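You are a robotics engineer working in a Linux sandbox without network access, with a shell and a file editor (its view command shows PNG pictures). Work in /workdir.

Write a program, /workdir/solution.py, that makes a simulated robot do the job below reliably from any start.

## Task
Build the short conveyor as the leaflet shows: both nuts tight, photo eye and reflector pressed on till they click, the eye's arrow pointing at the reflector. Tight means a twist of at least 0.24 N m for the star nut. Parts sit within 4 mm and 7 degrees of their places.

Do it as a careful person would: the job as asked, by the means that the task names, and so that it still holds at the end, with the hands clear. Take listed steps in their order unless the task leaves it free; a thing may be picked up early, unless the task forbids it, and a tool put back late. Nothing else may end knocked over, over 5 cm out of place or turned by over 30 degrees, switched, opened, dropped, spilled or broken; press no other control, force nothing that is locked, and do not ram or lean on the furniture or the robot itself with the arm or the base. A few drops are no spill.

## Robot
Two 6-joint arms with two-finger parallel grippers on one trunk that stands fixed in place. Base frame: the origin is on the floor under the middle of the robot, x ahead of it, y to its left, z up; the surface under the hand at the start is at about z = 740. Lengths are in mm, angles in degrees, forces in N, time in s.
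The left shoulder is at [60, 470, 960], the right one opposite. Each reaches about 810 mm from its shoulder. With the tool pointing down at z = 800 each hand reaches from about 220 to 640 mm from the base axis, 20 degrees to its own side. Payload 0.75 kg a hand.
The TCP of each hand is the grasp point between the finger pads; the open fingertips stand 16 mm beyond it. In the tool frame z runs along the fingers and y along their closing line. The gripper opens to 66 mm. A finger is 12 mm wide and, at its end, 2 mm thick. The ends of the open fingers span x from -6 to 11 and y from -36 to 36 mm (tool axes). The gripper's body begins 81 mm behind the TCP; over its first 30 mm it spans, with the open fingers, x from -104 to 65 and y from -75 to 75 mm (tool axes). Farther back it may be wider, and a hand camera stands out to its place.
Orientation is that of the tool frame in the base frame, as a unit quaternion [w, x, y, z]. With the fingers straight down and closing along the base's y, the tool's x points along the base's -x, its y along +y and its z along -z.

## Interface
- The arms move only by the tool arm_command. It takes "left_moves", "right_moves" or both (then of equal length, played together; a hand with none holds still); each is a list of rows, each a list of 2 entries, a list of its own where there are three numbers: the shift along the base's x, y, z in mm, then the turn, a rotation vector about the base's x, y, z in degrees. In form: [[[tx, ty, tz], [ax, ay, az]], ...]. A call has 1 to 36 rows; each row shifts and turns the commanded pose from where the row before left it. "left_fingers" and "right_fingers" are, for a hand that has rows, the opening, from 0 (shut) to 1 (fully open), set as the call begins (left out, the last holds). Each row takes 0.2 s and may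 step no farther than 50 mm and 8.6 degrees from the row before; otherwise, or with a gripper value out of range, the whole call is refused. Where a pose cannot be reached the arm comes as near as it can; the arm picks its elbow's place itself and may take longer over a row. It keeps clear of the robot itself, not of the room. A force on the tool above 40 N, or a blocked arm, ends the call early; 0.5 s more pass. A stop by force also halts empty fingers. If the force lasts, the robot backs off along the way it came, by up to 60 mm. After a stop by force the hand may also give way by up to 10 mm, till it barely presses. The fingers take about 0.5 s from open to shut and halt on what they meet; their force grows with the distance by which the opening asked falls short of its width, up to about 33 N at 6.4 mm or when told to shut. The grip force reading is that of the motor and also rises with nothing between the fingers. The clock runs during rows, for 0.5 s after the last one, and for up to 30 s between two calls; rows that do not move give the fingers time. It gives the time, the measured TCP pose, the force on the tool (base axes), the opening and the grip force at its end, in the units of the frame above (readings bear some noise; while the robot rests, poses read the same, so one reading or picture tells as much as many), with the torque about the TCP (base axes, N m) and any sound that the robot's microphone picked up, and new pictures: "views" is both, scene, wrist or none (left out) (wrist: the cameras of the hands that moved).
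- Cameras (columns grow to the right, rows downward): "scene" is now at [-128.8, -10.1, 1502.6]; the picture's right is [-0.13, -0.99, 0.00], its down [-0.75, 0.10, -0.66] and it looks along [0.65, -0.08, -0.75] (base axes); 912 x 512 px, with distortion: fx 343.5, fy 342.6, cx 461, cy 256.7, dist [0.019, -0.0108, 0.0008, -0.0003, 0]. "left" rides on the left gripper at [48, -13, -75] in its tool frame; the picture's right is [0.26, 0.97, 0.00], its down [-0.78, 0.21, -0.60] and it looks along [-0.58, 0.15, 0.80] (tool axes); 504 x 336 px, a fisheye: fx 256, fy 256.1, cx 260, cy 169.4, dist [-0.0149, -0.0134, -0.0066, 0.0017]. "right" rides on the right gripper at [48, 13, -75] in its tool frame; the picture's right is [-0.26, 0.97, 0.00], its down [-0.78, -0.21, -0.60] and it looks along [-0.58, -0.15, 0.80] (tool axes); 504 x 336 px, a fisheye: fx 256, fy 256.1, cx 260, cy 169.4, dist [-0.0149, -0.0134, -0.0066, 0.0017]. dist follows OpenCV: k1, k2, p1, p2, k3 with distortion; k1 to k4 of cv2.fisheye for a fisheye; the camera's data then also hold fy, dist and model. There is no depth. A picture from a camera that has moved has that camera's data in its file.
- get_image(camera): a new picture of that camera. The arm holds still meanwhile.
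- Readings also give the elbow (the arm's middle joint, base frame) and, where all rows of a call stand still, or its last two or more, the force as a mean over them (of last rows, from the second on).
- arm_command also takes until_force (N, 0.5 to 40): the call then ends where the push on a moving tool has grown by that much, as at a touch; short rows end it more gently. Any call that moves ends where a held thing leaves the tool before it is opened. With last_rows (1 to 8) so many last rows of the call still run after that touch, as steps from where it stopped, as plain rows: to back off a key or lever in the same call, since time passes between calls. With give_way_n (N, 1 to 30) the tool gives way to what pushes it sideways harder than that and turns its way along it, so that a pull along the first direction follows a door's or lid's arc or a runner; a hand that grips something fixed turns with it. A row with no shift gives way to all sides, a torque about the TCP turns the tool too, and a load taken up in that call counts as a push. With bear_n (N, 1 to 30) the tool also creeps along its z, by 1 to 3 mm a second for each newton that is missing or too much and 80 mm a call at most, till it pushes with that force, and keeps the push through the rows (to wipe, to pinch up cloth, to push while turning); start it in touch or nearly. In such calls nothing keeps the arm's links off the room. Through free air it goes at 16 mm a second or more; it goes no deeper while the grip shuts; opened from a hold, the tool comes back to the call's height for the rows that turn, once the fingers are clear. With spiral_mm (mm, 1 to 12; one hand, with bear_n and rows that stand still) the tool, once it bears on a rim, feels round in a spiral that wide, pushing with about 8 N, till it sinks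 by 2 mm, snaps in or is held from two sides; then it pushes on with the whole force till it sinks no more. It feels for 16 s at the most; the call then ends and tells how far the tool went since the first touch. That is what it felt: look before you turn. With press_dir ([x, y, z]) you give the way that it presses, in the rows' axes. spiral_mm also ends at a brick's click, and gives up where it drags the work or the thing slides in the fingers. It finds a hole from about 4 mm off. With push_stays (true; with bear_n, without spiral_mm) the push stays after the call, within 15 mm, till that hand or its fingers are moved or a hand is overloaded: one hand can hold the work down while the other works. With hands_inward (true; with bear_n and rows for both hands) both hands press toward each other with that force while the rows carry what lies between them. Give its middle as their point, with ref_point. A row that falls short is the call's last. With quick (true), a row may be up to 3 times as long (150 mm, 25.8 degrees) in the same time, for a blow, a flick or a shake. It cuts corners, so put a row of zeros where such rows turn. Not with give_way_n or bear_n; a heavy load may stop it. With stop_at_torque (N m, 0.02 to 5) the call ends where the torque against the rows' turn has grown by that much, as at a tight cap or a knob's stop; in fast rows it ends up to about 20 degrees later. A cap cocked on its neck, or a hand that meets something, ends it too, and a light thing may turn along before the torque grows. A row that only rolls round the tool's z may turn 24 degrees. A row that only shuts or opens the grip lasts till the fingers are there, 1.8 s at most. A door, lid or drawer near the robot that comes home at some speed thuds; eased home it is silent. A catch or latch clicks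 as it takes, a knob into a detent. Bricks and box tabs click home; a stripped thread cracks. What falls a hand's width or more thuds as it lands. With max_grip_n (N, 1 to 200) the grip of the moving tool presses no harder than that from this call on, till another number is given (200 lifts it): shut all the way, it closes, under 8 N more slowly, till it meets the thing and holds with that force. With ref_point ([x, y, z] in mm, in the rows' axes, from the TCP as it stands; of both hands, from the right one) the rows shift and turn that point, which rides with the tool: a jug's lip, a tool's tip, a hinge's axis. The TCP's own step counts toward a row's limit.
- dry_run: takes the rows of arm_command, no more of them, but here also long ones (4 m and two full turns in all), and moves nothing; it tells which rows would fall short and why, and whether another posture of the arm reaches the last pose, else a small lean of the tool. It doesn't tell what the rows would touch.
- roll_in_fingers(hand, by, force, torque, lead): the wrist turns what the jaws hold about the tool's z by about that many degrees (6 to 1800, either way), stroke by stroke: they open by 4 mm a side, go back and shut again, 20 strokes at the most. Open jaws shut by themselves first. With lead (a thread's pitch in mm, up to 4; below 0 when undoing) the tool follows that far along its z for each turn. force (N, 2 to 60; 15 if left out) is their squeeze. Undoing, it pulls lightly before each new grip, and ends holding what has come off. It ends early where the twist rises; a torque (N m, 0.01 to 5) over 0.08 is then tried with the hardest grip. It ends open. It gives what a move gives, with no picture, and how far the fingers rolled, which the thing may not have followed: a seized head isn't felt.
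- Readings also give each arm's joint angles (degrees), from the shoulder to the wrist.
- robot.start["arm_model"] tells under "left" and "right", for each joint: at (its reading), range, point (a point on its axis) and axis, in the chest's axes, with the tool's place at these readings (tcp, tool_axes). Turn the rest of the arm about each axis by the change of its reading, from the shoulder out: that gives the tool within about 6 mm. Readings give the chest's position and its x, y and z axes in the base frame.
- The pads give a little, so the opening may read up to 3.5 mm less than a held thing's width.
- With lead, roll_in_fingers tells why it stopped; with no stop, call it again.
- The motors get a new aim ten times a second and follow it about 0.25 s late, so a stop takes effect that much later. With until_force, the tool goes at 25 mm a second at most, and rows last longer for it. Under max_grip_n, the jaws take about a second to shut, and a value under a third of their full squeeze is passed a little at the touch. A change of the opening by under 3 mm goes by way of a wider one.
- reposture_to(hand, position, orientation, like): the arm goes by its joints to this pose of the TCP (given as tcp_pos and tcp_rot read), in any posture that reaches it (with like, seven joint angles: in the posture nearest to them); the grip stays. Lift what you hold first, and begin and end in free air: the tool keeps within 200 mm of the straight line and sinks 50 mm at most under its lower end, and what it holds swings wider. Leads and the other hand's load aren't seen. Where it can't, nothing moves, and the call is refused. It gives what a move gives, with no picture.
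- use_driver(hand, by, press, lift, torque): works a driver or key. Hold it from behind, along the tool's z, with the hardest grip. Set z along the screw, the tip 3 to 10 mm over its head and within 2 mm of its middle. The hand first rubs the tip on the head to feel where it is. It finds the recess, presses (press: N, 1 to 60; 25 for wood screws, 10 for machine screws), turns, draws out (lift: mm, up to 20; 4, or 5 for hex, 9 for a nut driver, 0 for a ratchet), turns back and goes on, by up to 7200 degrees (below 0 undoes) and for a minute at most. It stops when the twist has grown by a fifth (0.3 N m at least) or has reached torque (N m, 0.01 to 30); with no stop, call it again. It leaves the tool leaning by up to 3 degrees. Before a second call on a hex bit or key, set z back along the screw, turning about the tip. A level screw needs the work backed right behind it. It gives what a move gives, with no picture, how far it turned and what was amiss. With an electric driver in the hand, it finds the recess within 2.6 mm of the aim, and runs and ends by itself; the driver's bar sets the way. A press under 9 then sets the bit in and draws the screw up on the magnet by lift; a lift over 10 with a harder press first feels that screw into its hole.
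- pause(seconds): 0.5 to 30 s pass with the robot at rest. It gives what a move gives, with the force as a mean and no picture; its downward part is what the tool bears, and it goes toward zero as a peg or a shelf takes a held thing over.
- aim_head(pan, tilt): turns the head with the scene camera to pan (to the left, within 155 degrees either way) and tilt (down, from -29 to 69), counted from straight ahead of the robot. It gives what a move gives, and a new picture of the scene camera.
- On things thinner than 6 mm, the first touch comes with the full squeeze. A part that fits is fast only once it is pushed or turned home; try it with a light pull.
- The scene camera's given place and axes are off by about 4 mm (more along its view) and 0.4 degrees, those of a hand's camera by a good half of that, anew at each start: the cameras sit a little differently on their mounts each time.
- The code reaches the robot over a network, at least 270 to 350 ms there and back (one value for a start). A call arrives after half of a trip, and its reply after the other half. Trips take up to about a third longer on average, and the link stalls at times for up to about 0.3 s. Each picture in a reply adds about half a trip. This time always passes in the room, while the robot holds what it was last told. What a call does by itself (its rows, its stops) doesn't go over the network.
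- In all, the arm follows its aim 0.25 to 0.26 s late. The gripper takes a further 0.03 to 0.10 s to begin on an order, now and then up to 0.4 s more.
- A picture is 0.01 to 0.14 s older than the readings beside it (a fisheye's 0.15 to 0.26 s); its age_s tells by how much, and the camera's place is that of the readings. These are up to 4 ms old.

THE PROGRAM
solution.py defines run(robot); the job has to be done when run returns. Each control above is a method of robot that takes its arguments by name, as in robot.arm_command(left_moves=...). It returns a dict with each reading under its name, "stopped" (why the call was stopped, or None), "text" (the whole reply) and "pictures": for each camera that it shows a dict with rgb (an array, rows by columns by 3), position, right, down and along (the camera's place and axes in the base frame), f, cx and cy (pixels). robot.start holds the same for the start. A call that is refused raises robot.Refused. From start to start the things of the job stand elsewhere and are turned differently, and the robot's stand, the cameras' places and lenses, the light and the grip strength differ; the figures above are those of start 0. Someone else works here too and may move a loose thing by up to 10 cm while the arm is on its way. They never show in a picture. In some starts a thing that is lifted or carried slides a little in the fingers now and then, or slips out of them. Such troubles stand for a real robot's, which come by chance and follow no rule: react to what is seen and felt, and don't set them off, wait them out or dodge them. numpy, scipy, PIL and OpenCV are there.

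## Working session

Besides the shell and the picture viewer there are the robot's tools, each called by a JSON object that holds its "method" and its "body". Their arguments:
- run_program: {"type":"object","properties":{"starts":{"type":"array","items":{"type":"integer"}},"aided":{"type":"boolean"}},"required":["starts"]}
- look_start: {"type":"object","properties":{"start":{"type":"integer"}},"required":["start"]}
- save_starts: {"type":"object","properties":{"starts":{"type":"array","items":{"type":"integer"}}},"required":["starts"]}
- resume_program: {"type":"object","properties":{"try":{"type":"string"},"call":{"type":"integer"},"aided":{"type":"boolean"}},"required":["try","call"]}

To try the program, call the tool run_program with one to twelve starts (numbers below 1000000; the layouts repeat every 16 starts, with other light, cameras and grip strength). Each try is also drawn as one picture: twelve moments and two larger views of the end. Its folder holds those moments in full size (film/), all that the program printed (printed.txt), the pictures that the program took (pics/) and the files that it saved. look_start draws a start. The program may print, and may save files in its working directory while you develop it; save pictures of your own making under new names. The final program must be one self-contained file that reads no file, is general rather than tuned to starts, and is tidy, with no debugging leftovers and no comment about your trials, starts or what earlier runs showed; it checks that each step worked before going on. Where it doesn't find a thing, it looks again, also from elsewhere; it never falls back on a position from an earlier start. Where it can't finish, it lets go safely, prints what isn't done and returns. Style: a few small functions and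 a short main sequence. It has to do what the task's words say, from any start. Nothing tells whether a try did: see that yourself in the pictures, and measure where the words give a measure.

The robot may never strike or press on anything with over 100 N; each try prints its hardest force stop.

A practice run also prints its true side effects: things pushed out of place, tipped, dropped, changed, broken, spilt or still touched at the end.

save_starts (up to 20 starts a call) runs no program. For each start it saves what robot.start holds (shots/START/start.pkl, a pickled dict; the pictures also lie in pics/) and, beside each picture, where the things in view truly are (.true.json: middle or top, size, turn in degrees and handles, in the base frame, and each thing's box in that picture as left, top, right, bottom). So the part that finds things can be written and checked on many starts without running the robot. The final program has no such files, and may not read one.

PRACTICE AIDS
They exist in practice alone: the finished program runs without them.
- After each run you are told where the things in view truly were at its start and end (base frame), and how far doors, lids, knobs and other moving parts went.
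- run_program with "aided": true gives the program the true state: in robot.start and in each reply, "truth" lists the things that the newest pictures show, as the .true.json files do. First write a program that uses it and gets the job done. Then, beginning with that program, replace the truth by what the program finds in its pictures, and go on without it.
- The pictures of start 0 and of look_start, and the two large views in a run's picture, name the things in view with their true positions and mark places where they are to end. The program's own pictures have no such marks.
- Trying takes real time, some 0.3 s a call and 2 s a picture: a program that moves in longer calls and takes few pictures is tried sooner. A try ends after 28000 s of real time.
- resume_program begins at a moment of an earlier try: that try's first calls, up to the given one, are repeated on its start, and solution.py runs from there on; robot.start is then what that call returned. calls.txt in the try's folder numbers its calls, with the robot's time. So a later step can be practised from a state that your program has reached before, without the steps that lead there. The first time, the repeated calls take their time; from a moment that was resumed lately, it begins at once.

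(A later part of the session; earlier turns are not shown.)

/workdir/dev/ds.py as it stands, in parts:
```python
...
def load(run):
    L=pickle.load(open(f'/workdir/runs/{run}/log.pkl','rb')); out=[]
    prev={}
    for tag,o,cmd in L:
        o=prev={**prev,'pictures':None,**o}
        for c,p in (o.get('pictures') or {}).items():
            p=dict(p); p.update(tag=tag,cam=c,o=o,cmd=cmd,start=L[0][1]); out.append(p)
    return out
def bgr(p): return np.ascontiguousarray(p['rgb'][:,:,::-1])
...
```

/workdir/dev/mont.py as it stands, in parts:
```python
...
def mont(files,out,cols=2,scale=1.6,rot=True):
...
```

```bash
cd /workdir; ls; ls dev runs shots; cat dev/base.py dev/cam.py dev/edge.py dev/shapes.py dev/ds.py dev/mont.py
```

```text
dev
pics
runs
shots
solution.py
start0
dev:
__pycache__
base.py
cam.py
ds.py
edge.py
mont.py
shapes.py
t1.py
t2.py
t3.py
t4.py
t5.py
t6.py
t7.py

runs:
002_start14
003_start0
004_start0
006_start0
006_start1
007_start0
007_start16
007_start32
007_start4

shots:
0
1
10
11
12
13
14
15
16
17
2
3
30
32
33
4
46
5
6
7
8
9
import numpy as np, cv2, pickle, os, sys, time
from scipy.spatial.transform import Rotation as Rot
np.set_printoptions(precision=2, suppress=True, linewidth=170)
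def qmat(q): return Rot.from_quat([q[1],q[2],q[3],q[0]]).as_matrix()
def rz(a): return Rot.from_euler('z',a,degrees=True).as_matrix()
def ry(a): return Rot.from_euler('y',a,degrees=True).as_matrix()
def rx(a): return Rot.from_euler('x',a,degrees=True).as_matrix()
DOWN=np.diag([-1.,1,-1])
def rv(R): return Rot.from_matrix(R).as_rotvec(degrees=True)
def mr(v): return Rot.from_rotvec(v,degrees=True).as_matrix()
class Dev:
    def __init__(s,robot):
        s.r=robot; s.last=robot.start; s.log=[]
        s.cmd={h:s.pose(h) for h in('left','right')}
    def pose(s,h): return np.array(s.last[h+'_tcp_pos']),qmat(s.last[h+'_tcp_rot'])
    def rec(s,tag,out):
        s.last=out; s.log.append((tag,out,{h:(v[0].copy(),v[1].copy()) for h,v in s.cmd.items()})); return out
    def go(s,h,p,R,tag='go',step=30,ang=6,settle=0,**kw):
        p0,R0=s.cmd[h]; d=np.array(p,float)-p0; v=rv(R@R0.T)
        n=int(max(1,np.ceil(np.linalg.norm(d)/step),np.ceil(np.linalg.norm(v)/ang)))
        rows=[[list(d/n),list(v/n)]]*n+[[[0,0,0],[0,0,0]]]*settle
        f=kw.pop('fingers',None)
        if f is not None: kw[h+'_fingers']=f
        while rows:
            k2=dict(kw)
            if len(rows)>36: k2.pop('views',None)
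            out=s.r.arm_command(**{h+'_moves':rows[:36]},**k2); rows=rows[36:]
        s.cmd[h]=(np.array(p,float),R)
        s.rec(tag,out); s.show(h,tag); return out
    def show(s,h,tag=''):
        o=s.last; pm,Rm=s.pose(h); p,R=s.cmd[h]
        print(f"{tag} {h} t={o['time_s']} pos{pm} d{pm-p} drot{rv(Rm@R.T)} F{o[h+'_wrist_force']} M{o[h+'_moment']} w={o[h+'_gripper_width']} g={o[h+'_grip_force']} J{o[h+'_joint angles']} stop={o['stopped']}")
    def save(s,name='log.pkl'): pickle.dump(s.log,open(name,'wb'))
SH={'left':np.array([60,470,960.]),'right':np.array([60,-470,960.])}
def span(h,p,R): return np.linalg.norm(np.array(p)-200*R[:,2]-SH[h])
def aimed(h,p,yaw,lim=560):
    """tool frame with heading yaw, leaning outward just enough to reach p"""
    o=np.array(p,float)-SH[h]; o[2]=0; o/=np.linalg.norm(o); ax=np.cross(o,[0,0,1])
    for t in range(0,70,1):
        R=mr(ax*t)@rz(yaw)@DOWN
        if span(h,p,R)<lim: return R
def fk(model,q):
    R=np.array(model['tool_axes']).T; p=np.array(model['tcp'],float)
    for j in range(6,-1,-1):
        Q=mr(np.array(model['axis'][j])*(q[j]-model['at'][j])); c=np.array(model['point'][j])
        p=Q@(p-c)+c; R=Q@R
    return p+[0,0,960],R
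import numpy as np, cv2, json
from base import *
def T(R=np.eye(3),p=(0,0,0)):
    M=np.eye(4); M[:3,:3]=R; M[:3,3]=p; return M
def inv(M): return T(M[:3,:3].T,-M[:3,:3].T@M[:3,3])
def app(M,P): return np.asarray(P,float)@M[:3,:3].T+M[:3,3]
def campose(p): return T(Rot.from_matrix(np.array([p['right'],p['down'],p['along']]).T).as_matrix(),p['position'])
def project(p,P):
    d=p['dist']; x,y,z=P[...,0],P[...,1],P[...,2]
    if p['model']=='fisheye':
        r=np.hypot(x,y)+1e-9; t=np.arctan2(r,z); t2=t*t
        s=t*(1+t2*(d[0]+t2*(d[1]+t2*(d[2]+t2*d[3]))))/r; u,v=x*s,y*s
    else:
        x=x/z;y=y/z;r2=x*x+y*y; k=1+r2*(d[0]+r2*(d[1]+r2*d[4]))
        u=x*k+2*d[2]*x*y+d[3]*(r2+2*x*x); v=y*k+d[2]*(r2+2*y*y)+2*d[3]*x*y
    return np.stack([p['f']*u+p['cx'],p['fy']*v+p['cy']],-1)
def rays(p,uv):
    uv=np.asarray(uv,float); sh=uv.shape[:-1]; d=np.array(p['dist'],float)
    K=np.array([[p['f'],0,p['cx']],[0,p['fy'],p['cy']],[0,0,1]])
    if p['model']=='fisheye':
        x=(uv[...,0]-p['cx'])/p['f']; y=(uv[...,1]-p['cy'])/p['fy']; r=np.hypot(x,y)+1e-9; t=r.copy()
        for _ in range(8):
            t2=t*t; t=r/(1+t2*(d[0]+t2*(d[1]+t2*(d[2]+t2*d[3]))))
        return np.stack([x/r*np.sin(t),y/r*np.sin(t),np.cos(t)],-1)
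    q=cv2.undistortPoints(uv.reshape(-1,1,2),K,d).reshape(*sh,2)
    q=np.concatenate([q,np.ones(sh+(1,))],-1); return q/np.linalg.norm(q,axis=-1,keepdims=True)
def loadpic(path):
    p=json.load(open(path[:-4]+'.json')); p['rgb']=cv2.imread(path)[:,:,::-1].copy(); return p
def zoom(p,x0,y0,x1,y1,s,out):
    im=cv2.resize(p['rgb'][y0:y1,x0:x1,::-1],None,fx=s,fy=s,interpolation=cv2.INTER_CUBIC)
    for x in range(x0-x0%20+20,x1,20):
        X=int((x-x0+.5)*s); cv2.line(im,(X,0),(X,8),(0,255,255),1); cv2.putText(im,str(x),(X-12,20),0,.4,(0,255,255),1)
    for y in range(y0-y0%20+20,y1,20):
        Y=int((y-y0+.5)*s); cv2.line(im,(0,Y),(8,Y),(0,255,255),1); cv2.putText(im,str(y),(10,Y+4),0,.4,(0,255,255),1)
    cv2.imwrite(out,im)
from cam import *
from scipy.spatial import ConvexHull
from scipy.ndimage import map_coordinates, gaussian_filter
from scipy.optimize import least_squares
def box(x0,x1,y0,y1,z0,z1):
    return np.array([[x,y,z] for x in (x0,x1) for y in (y0,y1) for z in (z0,z1)],float)
def cyl(axis,c,r,a,b,n=24,r2=None):
    t=np.arange(n)*2*np.pi/n; r2=r if r2 is None else r2
    P=np.array([[c[0]+q*np.cos(u),c[1]+q*np.sin(u),h] for h,q in ((a,r),(b,r2)) for u in t])
    return P[:,{'z':[0,1,2],'y':[0,2,1],'x':[2,0,1]}[axis]]
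FLOOR=[0.5]
class Model:
    def __init__(s,solids,step=3.0,topo=None,floor=None):
        floor=FLOOR[0] if floor is None else floor
        s.solids=solids
        if topo is not None:
            s.__dict__.update({k:getattr(topo,k) for k in ('idx','fr','n1','n2','sharp','sid','planes')})
            V=np.vstack(solids); A,B=V[s.idx[:,0]],V[s.idx[:,1]]
            s.P=A+(B-A)*s.fr[:,None]; s.D=topo.D; return
        s.planes=[]; rows=[]; off=0
        for k,V in enumerate(solids):
            H=ConvexHull(V); s.planes.append(np.unique(H.equations.round(5),axis=0))
            for f,nb in enumerate(H.neighbors):
                for j,g in enumerate(nb):
                    n1,n2=H.equations[f,:3],H.equations[g,:3]
                    if g<f or n1@n2>0.9999: continue
                    a,b=np.delete(H.simplices[f],j); L=np.linalg.norm(V[a]-V[b])
                    m=max(1,int(round(L/step)))
                    if L<step/2 and (min(a,b)%int(round(step/L))): continue
                    for t in (np.arange(m)+.5)/m: rows.append((a+off,b+off,t,*n1,*n2,k))
            off+=len(V)
        rows=np.array(rows); V=np.vstack(solids)
        idx=rows[:,:2].astype(int); fr=rows[:,2]; n1=rows[:,3:6]; n2=rows[:,6:9]
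        A,B=V[idx[:,0]],V[idx[:,1]]; P=A+(B-A)*fr[:,None]; D=(B-A)/np.linalg.norm(B-A,axis=1)[:,None]
        e=.2; q=[s.inside(P+e*(a*n1+b*n2)) for a,b in ((1,1),(1,-1),(-1,1))]
        keep=~q[0]&~(q[1]^q[2])
        # concave edges
        keep|=(~q[0]&q[1]&q[2])
        keep|=(q[0]&(q[1]^q[2])); keep&=P[:,2]>floor
        s.idx,s.fr,s.n1,s.n2,s.P,s.D,s.sid=idx[keep],fr[keep],n1[keep],n2[keep],P[keep],D[keep],rows[keep,9].astype(int)
        s.sharp=(s.n1*s.n2).sum(1)<0.8
    def inside(s,P):
        return np.any([(P@E[:,:3].T+E[:,3]).max(1)<0 for E in s.planes],axis=0)
    def hides(s,eye,P,margin=0.6,grow=0):
        d=P-eye; L=np.linalg.norm(d,axis=1); d=d/L[:,None]; out=np.zeros(len(P),bool)
        for E in s.planes:
            num=-(E[:,:3]@eye+E[:,3]+0.05-grow); den=d@E[:,:3].T+1e-12; t=num/den
            tin=np.where(den<0,t,0).max(1); tout=np.where(den>0,t,1e9).min(1)
            out|=(tin<tout)&(tin<L-margin)
        return out
    def visible(s,M):
        eye=inv(M)[:3,3]; v=eye-s.P
        a=(v*s.n1).sum(1)>0; b=(v*s.n2).sum(1)>0
        ok=np.where(s.sharp,True,a^b)
        ok[ok]=~s.hides(eye,s.P[ok])
        return ok
def inview(p,Pc,m=3):
    uv=project(p,Pc); h,w=p['rgb'].shape[:2]
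    ok=(Pc[:,2]>5)&(uv[:,0]>m)&(uv[:,0]<w-1-m)&(uv[:,1]>m)&(uv[:,1]<h-1-m)
    if p['model']=='fisheye': ok&=np.hypot(uv[:,0]-p['cx'],uv[:,1]-p['cy'])<250
    return ok
def normals(p,M,P,D):
    uv=project(p,app(M,P)); t=project(p,app(M,P+D*.1))-uv; t/=np.linalg.norm(t,axis=1)[:,None]+1e-9
    return uv,np.stack([-t[:,1],t[:,0]],1)
def feat(p):
    if 'feat' not in p: p['feat']=np.sqrt(p['rgb'].astype(np.float32)*255)*0+p['rgb'].astype(np.float32)
    return p['feat']
def search(p,uv,n,R,thr=4):
    s=np.arange(-R-.5,R+.51,.5); t=np.stack([n[:,1],-n[:,0]],1); prof=0
    for k in (-1,0,1):
        q=(uv[:,None]+k*t[:,None]+s[None,:,None]*n[:,None]).astype(np.float32)
        prof=prof+cv2.remap(feat(p),q[...,0],q[...,1],cv2.INTER_CUBIC,borderMode=cv2.BORDER_REPLICATE)/3
    g=np.linalg.norm(prof[:,2:]-prof[:,:-2],axis=2); s=s[1:-1]
    pk=np.zeros_like(g); pk[:,1:-1]=np.where((g[:,1:-1]>=g[:,2:])&(g[:,1:-1]>=g[:,:-2]),g[:,1:-1],0)
    j=np.argmax(np.sqrt(pk)*np.exp(-.5*(s/(.6*R))**2),1).clip(1,len(s)-2); i=np.arange(len(j))
    a,b,c=g[i,j-1],g[i,j],g[i,j+1]
    off=s[j]+.25*(a-c)/np.minimum(a-2*b+c,-1e-6)
    return off,pk[i,j]*(pk[i,j]>thr)
def dT(x): return T(mr(x[3:6]),x[:3])
def draw(p,items,s=3,crop=None,rot=False):
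    im=cv2.resize(p['rgb'][:,:,::-1],None,fx=s,fy=s,interpolation=cv2.INTER_CUBIC)
    for it in items:
        m,M=it[:2]; col=it[2] if len(it)>2 else (255,0,255)
        Pc=app(M,m.P); ok=m.visible(M)&inview(p,Pc)
        for u in project(p,Pc[ok]): cv2.circle(im,(int((u[0]+.5)*s*16-8),int((u[1]+.5)*s*16-8)),16,col,-1,cv2.LINE_AA,4)
    if crop: im=im[int(crop[1]*s):int(crop[3]*s),int(crop[0]*s):int(crop[2]*s)]
    return im[::-1,::-1] if rot else im
def fit(p,m,M,Rs=(10,6,4,3,2,2),mask=None):
    for R in Rs:
        ok=m.visible(M)&inview(p,app(M,m.P)); P=m.P[ok]
        uv,n=normals(p,M,P,m.D[ok]); off,g=search(p,uv,n,R); w=np.sqrt(np.minimum(g,30)/30)
        if mask is not None: w=w*(mask[uv[:,1].astype(int),uv[:,0].astype(int)]==0)
        r=least_squares(lambda x:w*(((project(p,app(M@dT(x),P))-uv)*n).sum(1)-off),np.zeros(6),loss='cauchy',f_scale=R/5)
        M=M@dT(r.x)
    return M,np.mean(np.abs(r.fun[w>0])<.5)
FP=dict(yo=90,yi=70,h=50,s0=-120,sp=80,sw=6.5,sy=86,sz=34,e=160,ew=6,ey=86,ez=20,pin=80,pr=3,ph=58,sr=4,sh=84,px=120,pw=10,py0=96,py1=116,pz0=30,pz1=70,tw=6,ty0=103,ty1=109,tz=80,c0=100,c1=140,cz=12,b0=-175,b1=-155,bz=50,d0=-175,d1=-125,dz=12)
def frame_solids(q):
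    q=type('Q',(),q); S=[]
    slots=[(q.s0+k*q.sp,q.sw,q.sz) for k in range(4)]+[(q.e,q.ew,q.ez)]
    for g in (1,-1):
        def B(x0,x1,y0,y1,z0,z1): S.append(box(x0,x1,g*y0,g*y1,z0,z1))
        B(-175,175,q.sy,q.yo,0,q.h); x=-175
        for c,w,z in slots:
            B(x,c-w,q.yi,q.yo,0,q.h); B(c-w,c+w,q.yi,q.yo,0,z); x=c+w
        B(x,175,q.yi,q.yo,0,q.h)
        ym=g*(q.yi+q.yo)/2
        S.append(cyl('z',(0,ym),q.sr,q.h,q.sh))
        for x in (-q.pin,q.pin): S.append(cyl('z',(x,ym),q.pr,q.h,q.ph))
        B(q.px-q.pw,q.px+q.pw,q.py0,q.py1,q.pz0,q.pz1); B(q.px-q.tw,q.px+q.tw,q.ty0,q.ty1,q.pz1,q.tz)
    S+=[box(q.c0,q.c1,-q.yi,q.yi,0,q.cz),box(q.d0,q.d1,-q.yi,q.yi,0,q.dz),box(q.b0,q.b1,-q.yi,q.yi,q.dz,q.bz)]
    return S
from edge import *
def frame_solids(q):
    q=type('Q',(),q); S=[]
    slots=[(q.s0+k*q.sp,q.sw,q.sz) for k in range(4)]+[(q.e,q.ew,q.ez)]
    for g in (1,-1):
        def B(x0,x1,y0,y1,z0,z1): S.append(box(x0,x1,g*y0,g*y1,z0,z1))
        B(-175,175,q.sy,q.yo,0,q.h); x=-175
        for c,w,z in slots:
            B(x,c-w,q.yi,q.yo,0,q.h); B(c-w,c+w,q.yi,q.yo,0,z); x=c+w
        B(x,175,q.yi,q.yo,0,q.h)
        S.append(cyl('z',(0,g*q.ym),q.sr,q.h,q.sh))
        for x in (-q.pin,q.pin): S.append(cyl('z',(x,g*q.ym),q.pr,q.h,q.ph))
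        B(q.px-q.pw,q.px+q.pw,q.py0,q.py1,q.pz0,q.pz1); B(q.tx-q.tw,q.tx+q.tw,q.ty0,q.ty1,q.pz1,q.tz)
    S+=[box(q.c0,q.c1,-q.yi,q.yi,q.cz0,q.cz),box(q.d0,q.d1,-q.yi,q.yi,q.dz0,q.dz),box(q.b0,q.b1,-q.yi,q.yi,q.bz0,q.bz)]
    return S
from edge import *
from mont import mont
def load(run):
    L=pickle.load(open(f'/workdir/runs/{run}/log.pkl','rb')); out=[]
    prev={}
    for tag,o,cmd in L:
        o=prev={**prev,'pictures':None,**o}
        for c,p in (o.get('pictures') or {}).items():
            p=dict(p); p.update(tag=tag,cam=c,o=o,cmd=cmd,start=L[0][1]); out.append(p)
    return out
def bgr(p): return np.ascontiguousarray(p['rgb'][:,:,::-1])
from scipy.sparse import lil_matrix
def fmask(P,cam):
    G=[p['rgb'].max(2) for p in P if p['cam']==cam and p['o'][cam+'_gripper_width']>64]
    return cv2.dilate((np.percentile(G,75,axis=0)<70).astype(np.uint8),np.ones((9,9)))
def coarse(p,m,M,mask,rng=36):
    ok=m.visible(M)&inview(p,app(M,m.P)); P=m.P[ok][::2]; uv,n=normals(p,M,P,m.D[ok][::2])
    f=cv2.GaussianBlur(p['rgb'].astype(np.float32),(0,0),1.5)
    gx,gy=cv2.Sobel(f,-1,1,0)/8,cv2.Sobel(f,-1,0,1)/8
    a,b,c=(gx*gx).sum(2),(gx*gy).sum(2),(gy*gy).sum(2); nn=(a+c+30); A=(a-c)/nn*(mask==0); B=2*b/nn*(mask==0)
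    c2,s2=n[:,0]**2-n[:,1]**2,2*n[:,0]*n[:,1]; Pc=app(M,P); best=(-1e9,)
    for g in np.arange(-3,3.1,1.5):
      for u in np.arange(-7,7.1,.5):
        for v in np.arange(-7,7.1,.5):
            R=mr([u,v,g]); q=project(p,Pc@R.T).round().astype(int); x=q[:,0].clip(0,A.shape[1]-1); y=q[:,1].clip(0,A.shape[0]-1)
            sc=(A[y,x]*c2+B[y,x]*s2).sum()
            if sc>best[0]: best=(sc,R)
    return T(best[1])@M
def refine(solids,q,free,views,R=2,iters=4,step=2.,pw=None,verbose=True):
    """views: list of dict(p,M,mask); solves shape parameters and poses together"""
    for it in range(iters):
        m=Model(solids(q),step); dP=[(Model(solids({**q,k:q[k]+.01}),topo=m).P-m.P)/.01 for k in free]
        H=np.zeros((len(free)+6*len(views),)*2); b=np.zeros(len(H)); allr=[]
        for i,v in enumerate(views):
            p,M=v['p'],v['M']; ok=m.visible(M)&inview(p,app(M,m.P))
            uv=project(p,app(M,m.P)).astype(int); ok[ok]=v['mask'][uv[ok,1],uv[ok,0]]==0
            P=m.P[ok]; uv,n=normals(p,M,P,m.D[ok]); off,g=search(p,uv,n,R); w=np.minimum(g,30)/30/(1+(off/(R/4))**2)
            f=lambda Q:((project(p,Q)-uv)*n).sum(1)/.01
            J=np.array([f(app(M,P+.01*d[ok])) for d in dP]+[f(app(M@dT(np.eye(6)[k]*.01),P)) for k in range(6)]).T
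            ix=np.r_[np.arange(len(free)),len(free)+6*i+np.arange(6)]
            H[np.ix_(ix,ix)]+=J.T@(J*w[:,None]); b[ix]+=J.T@(w*off); allr.append(np.abs(off[g>0]))
            if pw is not None:
                e=inv(M)@v['M0']; e=np.r_[e[:3,3],rv(e[:3,:3])]; jx=ix[-6:]; H[jx,jx]+=pw; b[jx]+=pw*e
        H+=np.eye(len(H))*.05; x=np.linalg.solve(H,b)
        for k,dx in zip(free,x): q[k]=q[k]+dx
        for i,v in enumerate(views): v['M']=v['M']@dT(x[len(free)+6*i:][:6])
    if verbose:
        sd=np.sqrt(np.diag(np.linalg.inv(H)))*.4
        print('med',round(np.median(np.concatenate(allr)),3),' '.join(f'{k}={q[k]:.2f}({s:.2f})' for k,s in zip(free,sd)))
    return q
import cv2,sys,numpy as np
def mont(files,out,cols=2,scale=1.6,rot=True):
    ims=[]
    for f in files:
        im=cv2.imread(f) if isinstance(f,str) else f
        if rot and im.shape[1]==504: im=im[::-1,::-1]
        im=cv2.resize(im,None,fx=scale,fy=scale,interpolation=cv2.INTER_CUBIC)
        if isinstance(f,str): cv2.putText(im,f.split('/')[-1][:-4],(5,20),0,0.6,(0,255,255),2)
        ims.append(im)
    H=max(i.shape[0] for i in ims);W=max(i.shape[1] for i in ims)
    ims=[np.pad(i,((0,H-i.shape[0]),(0,W-i.shape[1]),(0,0))) for i in ims]
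    while len(ims)%cols: ims.append(np.zeros_like(ims[0]))
    cv2.imwrite(out,np.vstack([np.hstack(ims[i:i+cols]) for i in range(0,len(ims),cols)]))
if __name__=='__main__':
    mont(sys.argv[4:],sys.argv[1],int(sys.argv[2]),float(sys.argv[3]))
```

View /workdir/start0/pics/000_scene.png

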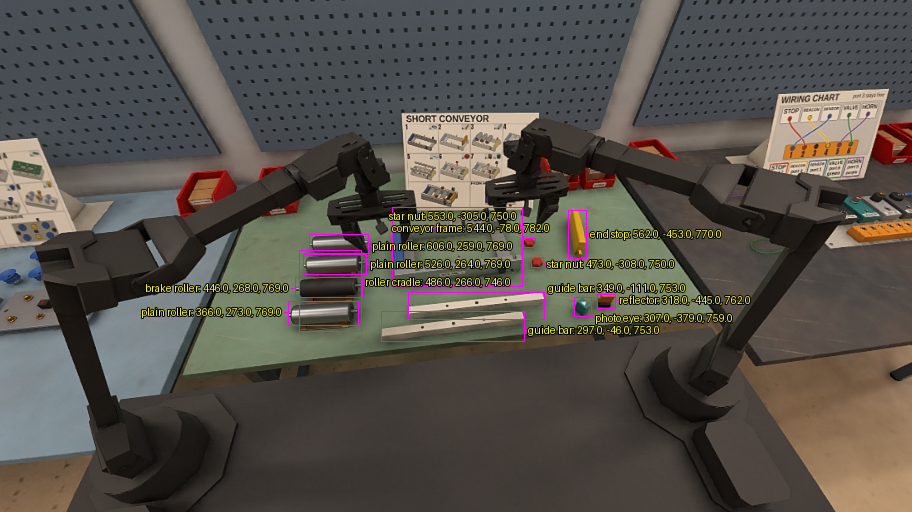

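```bash
cd /workdir; cat solution.py | head -70; ls shots/0 shots/0/pics; python3 - <<'E'
import json,glob
for s in range(16):
    f=sorted(glob.glob(f'shots/{s}/pics/*scene*.true.json'))[0]
    d=json.load(open(f))
    if s==0: print(json.dumps(d)[:1500])
    break
E
ls runs/006_start0/pics | grep png | tr '\n' ' '; echo; ls runs/006_start1/pics | grep png| tr '\n' ' '; ls /tmp/*.pkl
```

```text
import sys, os
sys.path.insert(0,'/workdir/dev')
from base import *
def run(robot):
    d=Dev(robot); d.log.append(('start',robot.start,None))
    t0=time.time()
    d.go('left',[200,560,1050],rz(20)@DOWN)
    h='right'
    c=np.array([t for t in robot.start['truth'] if 'frame' in t['name']][0]['centre'])
    p=np.array([c[0]-110,c[1]-110,870.]); R=rz(20)@DOWN
    rad=p-SH[h]; rad[2]=0; rad/=np.linalg.norm(rad); tan=np.cross([0,0,1],rad)
    d.go(h,p,R,tag='first',views='wrist',step=45,ang=8)
    for k in range(2): d.rec('wait',robot.get_image(camera=h))
    robot.pause(seconds=5); d.rec('wait',robot.get_image(camera=h))
    for name,u in (('tan',tan),('rad',rad),('up',np.array([0,0,1.]))):
        for s in [4]*5+[-4]*7+[4]*4:
            p=p+u*s; d.go(h,p,R,tag=name,views='wrist',settle=2)
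    for s in [1.5]*3+[-1.5]*5+[1.5]*3:
        R=rz(s)@R; d.go(h,p,R,tag='yaw',views='wrist',settle=2)
    rng=np.random.default_rng(0)
    for k in range(20):
        while True:
            p=np.array([c[0]+rng.uniform(-160,-30),c[1]+rng.uniform(-250,-50),rng.uniform(860,940)]); R=aimed(h,p,rng.uniform(0,80))
            if R is not None and R[2,2]<-.9: break
        d.go(h,p,R,tag='rand',views='wrist',settle=3,step=45,ang=8)
    print('real',time.time()-t0)
    d.save()
shots/0:
pics
start.pkl

shots/0/pics:
000_left.json
000_left.png
000_left.true.json
000_right.json
000_right.png
000_right.true.json
000_scene.json
000_scene.png
000_scene.true.json
{"time_s": 0.0, "things": [{"name": "conveyor frame", "centre": [544.0, -78.0, 782.0], "size": [350.0, 232.0, 84.0], "yaw": -88.0, "tilt": 0, "foot_top_z": [740.0, 824.0], "box": [392, 207, 522, 286]}, {"name": "plain roller", "centre": [366.0, 273.0, 769.0], "size": [48.0, 48.0, 170.0], "yaw": -3.0, "tilt": 90, "foot_top_z": [745.0, 793.0], "box": [288, 301, 358, 325]}, {"name": "plain roller", "centre": [526.0, 264.0, 769.0], "size": [48.0, 48.0, 170.0], "yaw": -3.0, "tilt": 90, "foot_top_z": [745.0, 793.0], "box": [303, 254, 366, 274]}, {"name": "plain roller", "centre": [606.0, 259.0, 769.0], "size": [48.0, 48.0, 170.0], "yaw": -3.0, "tilt": 90, "foot_top_z": [745.0, 793.0], "box": [309, 234, 368, 253]}, {"name": "brake roller", "centre": [446.0, 268.0, 769.0], "size": [48.0, 48.0, 170.0], "yaw": -3.0, "tilt": 90, "foot_top_z": [745.0, 793.0], "box": [295, 277, 362, 297]}, {"name": "end stop", "centre": [562.0, -453.0, 770.0], "size": [20.0, 170.0, 60.0], "yaw": 79.0, "tilt": 0, "foot_top_z": [740.0, 800.0], "box": [568, 210, 586, 258]}, {"name": "guide bar", "centre": [297.0, -46.0, 753.0], "size": [350.0, 20.0, 26.0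], "yaw": -89.0, "tilt": 0, "foot_top_z": [740.0, 766.0], "box": [381, 311, 524, 341]}, {"name": "guide bar", "centre": [349.0, -111.0, 753.0], "size": [350.0, 20.0, 26.0], "yaw": 90.0, "tilt": 0, "foot_top_z": [740.0, 766.0], "box": [408, 292, 544, 319]}, {"name": "star nut", "centre": [473.0, -308.0, 750.0], "size": [32.0, 32.0, 20.0], "yaw": -145.0, "tilt"
000_left.png 000_right.png 000_scene.png 004_scene.png 005_right.png 006_right.png 007_right.png 009_right.png 010_right.png 011_right.png 013_right.png 014_right.png 015_right.png 017_right.png 018_right.png 019_right.png 021_right.png 022_right.png 023_right.png 025_right.png 026_right.png 027_right.png 029_right.png 030_right.png 032_right.png 033_right.png 036_right.png 037_right.png 039_right.png 040_right.png 041_right.png 044_right.png 045_right.png 047_right.png 048_right.png 049_right.png 052_right.png 053_right.png 055_right.png 056_right.png 057_right.png 063_left.png 064_left.png 065_left.png 067_left.png 068_left.png 069_left.png 070_left.png 072_left.png 073_left.png 074_left.png 076_left.png 077_left.png 078_left.png 079_left.png 080_left.png 082_left.png 083_left.png 084_left.png 085_left.png 086_left.png 088_left.png 089_left.png 090_left.png 091_left.png 093_left.png 098_right.png 100_right.png 102_right.png 
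000_left.png 000_right.png 000_scene.png 004_scene.png 005_right.png 006_right.png 008_right.png 009_right.png 010_right.png 012_right.png 013_right.png 014_right.png 015_right.png 017_right.png 018_right.png 020_right.png 021_right.png 022_right.png 024_right.png 025_right.png 026_right.png 028_right.png 029_right.png 030_right.png 032_right.png 033_right.png 036_right.png 037_right.png 039_right.png 040_right.png 042_right.png 044_right.png 046_right.png 047_right.png 049_right.png 050_right.png 053_right.png 054_right.png 056_right.png 057_right.png 058_right.png 064_left.png 065_left.png 066_left.png 067_left.png 069_left.png 070_left.png 071_left.png 073_left.png 074_left.png 075_left.png 077_left.png 078_left.png 079_left.png 080_left.png 081_left.png 083_left.png 084_left.png 085_left.png 086_left.png 087_left.png 089_left.png 090_left.png 091_left.png 092_left.png 094_left.png 099_right.png 101_right.png 103_right.png /tmp/k_007_start0.pkl
/tmp/k_007_start16.pkl
/tmp/k_007_start32.pkl
/tmp/k_007_start4.pkl
/tmp/v.pkl
/tmp/v2.pkl
/tmp/v3.pkl
```

```bash
cd /workdir; cat > dev/lay.py <<'E'
import json,glob,numpy as np
def layout(s):
    d={}
    for f in sorted(glob.glob(f'/workdir/shots/{s}/pics/*.true.json')):
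        for t in json.load(open(f))['things']:
            L=d.setdefault(t['name'],[])
            if not any(np.allclose(t['centre'],u['centre']) for u in L): L.append(t)
    return d
if __name__=='__main__':
    for s in range(16):
        d=layout(s)
        print(s,' | '.join(k.split()[-1][:4]+' '+';'.join(f"{t['centre'][0]:.0f},{t['centre'][1]:.0f},{t['yaw']:.0f}" for t in v) for k,v in d.items() if k in('conveyor frame','roller cradle','end stop','guide bar','star nut','photo eye','reflector')))
    print(list(d))
E
python3 dev/lay.py
cd dev; python3 - <<'E'
from ds import *
for run in ('006_start0','006_start1'):
    P=load(run); print(run,[(i,p['tag']) for i,p in enumerate(P)])
E
```

```text
0 fram 544,-78,-88 | stop 562,-453,79 | bar 297,-46,-89;349,-111,90 | nut 473,-308,-145;553,-305,-129 | eye 307,-379,30 | refl 318,-445,81 | crad 486,266,-93
1 fram 512,47,-88 | stop 653,-296,148 | bar 302,69,-88;351,14,-88 | nut 436,-217,-5;525,-202,-173 | eye 304,-257,-46 | refl 418,-281,-67 | crad 544,393,-86
2 fram 543,-73,-95 | stop 616,-459,89 | bar 301,-76,-87;364,-75,-88 | nut 482,-345,-123;387,-388,-104 | eye 353,-309,-64 | refl 430,-522,-19 | crad 515,250,-76
3 fram 527,35,-89 | stop 696,-314,-136 | bar 309,-37,-87;360,14,-91 | nut 368,-229,88;466,-290,-156 | eye 535,-234,68 | refl 357,-302,29
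4 fram 494,-22,-90 | stop 532,-348,21 | bar 268,-59,-90;341,-12,-86 | nut 443,-274,67;448,-331,-24 | eye 381,-343,70 | refl 360,-448,-3
5 fram 544,3,-99 | stop 512,-344,-41 | bar 305,191,87;364,34,92 | nut 317,-200,-91;368,-199,171 | eye 350,-288,16 | refl 386,-437,-155 | crad 510,387,-116
6 fram 470,30,-90 | stop 642,-82,-174 | bar 273,-68,91;317,11,-90 | nut 469,-221,-160;512,-335,-105 | eye 350,-224,155 | refl 368,-348,6 | crad 436,363,-98
7 fram 542,4,-87 | stop 551,-223,-91 | bar 306,-33,-84;388,-16,-89 | nut 597,-318,123;532,-323,113 | eye 347,-310,-107 | refl 359,-405,-35
8 fram 547,82,-87 | stop 507,-248,-178 | bar 303,48,-88;356,63,-94 | nut 560,-210,127;452,-298,-86 | eye 373,-176,150 | refl 420,-366,-73 | crad 471,395,-83
9 fram 529,-42,-88 | stop 559,-389,163 | bar 314,-76,-90;371,-78,-89 | nut 467,-297,-167;415,-495,-130 | eye 357,-314,-148 | refl 311,-389,20
10 fram 551,73,-86 | stop 603,-225,108 | bar 311,89,-85;381,94,-92 | nut 516,-143,83;464,-325,-85 | eye 479,-236,-6 | refl 443,-158,144 | crad 516,412,-87
11 fram 521,-28,-87 | stop 696,-294,113 | bar 294,18,-89;348,-66,-86 | nut 563,-288,-19;538,-391,-34 | eye 449,-308,-6 | refl 375,-352,28 | crad 459,327,-83
12 fram 550,26,-91 | stop 676,-338,57 | bar 310,-59,86;394,26,-90 | nut 406,-312,-64;471,-404,21 | eye 339,-270,92 | refl 314,-351,100 | crad 451,375,-87
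13 fram 524,110,-93 | stop 392,-347,-166 | bar 291,147,93;352,132,-85 | nut 625,-158,-126;616,-286,131 | eye 326,-97,-76 | refl 320,-160,-170 | crad 562,419,-82
14 fram 624,-51,88 | stop 790,-355,62 | bar 412,-62,-84;467,-76,-90 | nut 514,-311,-115;572,-349,81 | eye 451,-297,-116 | refl 496,-492,-144 | crad 590,281,-79
15 fram 534,-6,-89 | stop 477,-475,176 | bar 309,40,-89;370,-21,-91 | nut 497,-230,112;421,-400,51 | eye 479,-346,-71 | refl 343,-380,177 | crad 530,331,-103
['conveyor frame', 'plain roller', 'brake roller', 'end stop', 'guide bar', 'star nut', 'photo eye', 'reflector', 'roller cradle']
006_start0 [(0, 'start'), (1, 'start'), (2, 'start'), (3, 'scene'), (4, 'frame'), (5, 'frame'), (6, 'frame'), (7, 'frame'), (8, 'frame'), (9, 'frame'), (10, 'frame'), (11, 'frame'), (12, 'frame'), (13, 'frame'), (14, 'frame'), (15, 'fing'), (16, 'fing'), (17, 'fing'), (18, 'fing'), (19, 'fing'), (20, 'fing'), (21, 'photo eye'), (22, 'photo eye'), (23, 'photo eye'), (24, 'photo eye'), (25, 'photo eye'), (26, 'reflector'), (27, 'reflector'), (28, 'reflector'), (29, 'reflector'), (30, 'reflector'), (31, 'star nut'), (32, 'star nut'), (33, 'star nut'), (34, 'star nut'), (35, 'star nut'), (36, 'end stop'), (37, 'end stop'), (38, 'end stop'), (39, 'end stop'), (40, 'end stop'), (41, 'frame'), (42, 'frame'), (43, 'frame'), (44, 'frame'), (45, 'frame'), (46, 'frame'), (47, 'frame'), (48, 'frame'), (49, 'fing'), (50, 'fing'), (51, 'fing'), (52, 'fing'), (53, 'fing'), (54, 'fing'), (55, 'roller'), (56, 'roller'), (57, 'roller'), (58, 'roller'), (59, 'roller'), (60, 'roller'), (61, 'bar'), (62, 'bar'), (63, 'bar'), (64, 'bar'), (65, 'bar'), (66, 'other'), (67, 'other'), (68, 'other')]
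006_start1 [(0, 'start'), (1, 'start'), (2, 'start'), (3, 'scene'), (4, 'frame'), (5, 'frame'), (6, 'frame'), (7, 'frame'), (8, 'frame'), (9, 'frame'), (10, 'frame'), (11, 'frame'), (12, 'frame'), (13, 'frame'), (14, 'frame'), (15, 'fing'), (16, 'fing'), (17, 'fing'), (18, 'fing'), (19, 'fing'), (20, 'fing'), (21, 'photo eye'), (22, 'photo eye'), (23, 'photo eye'), (24, 'photo eye'), (25, 'photo eye'), (26, 'reflector'), (27, 'reflector'), (28, 'reflector'), (29, 'reflector'), (30, 'reflector'), (31, 'star nut'), (32, 'star nut'), (33, 'star nut'), (34, 'star nut'), (35, 'star nut'), (36, 'end stop'), (37, 'end stop'), (38, 'end stop'), (39, 'end stop'), (40, 'end stop'), (41, 'frame'), (42, 'frame'), (43, 'frame'), (44, 'frame'), (45, 'frame'), (46, 'frame'), (47, 'frame'), (48, 'frame'), (49, 'fing'), (50, 'fing'), (51, 'fing'), (52, 'fing'), (53, 'fing'), (54, 'fing'), (55, 'roller'), (56, 'roller'), (57, 'roller'), (58, 'roller'), (59, 'roller'), (60, 'roller'), (61, 'bar'), (62, 'bar'), (63, 'bar'), (64, 'bar'), (65, 'bar'), (66, 'other'), (67, 'other'), (68, 'other')]
```

```bash
cd /workdir/dev; python3 - <<'E'
from ds import *
P=load('006_start0')
mont([bgr(P[i]) for i in (21,22,23,24,25,26,27,28,29,30,31,32)],'/tmp/a.png',3,1.3)
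mont([bgr(P[i]) for i in (33,34,35,36,37,38,39,40,55,56,57,58)],'/tmp/b.png',3,1.3)
mont([bgr(P[i]) for i in (59,60,61,62,63,64,65,66,67,68,15,20)],'/tmp/c.png',3,1.3)
E
```

```text
(no output)
```

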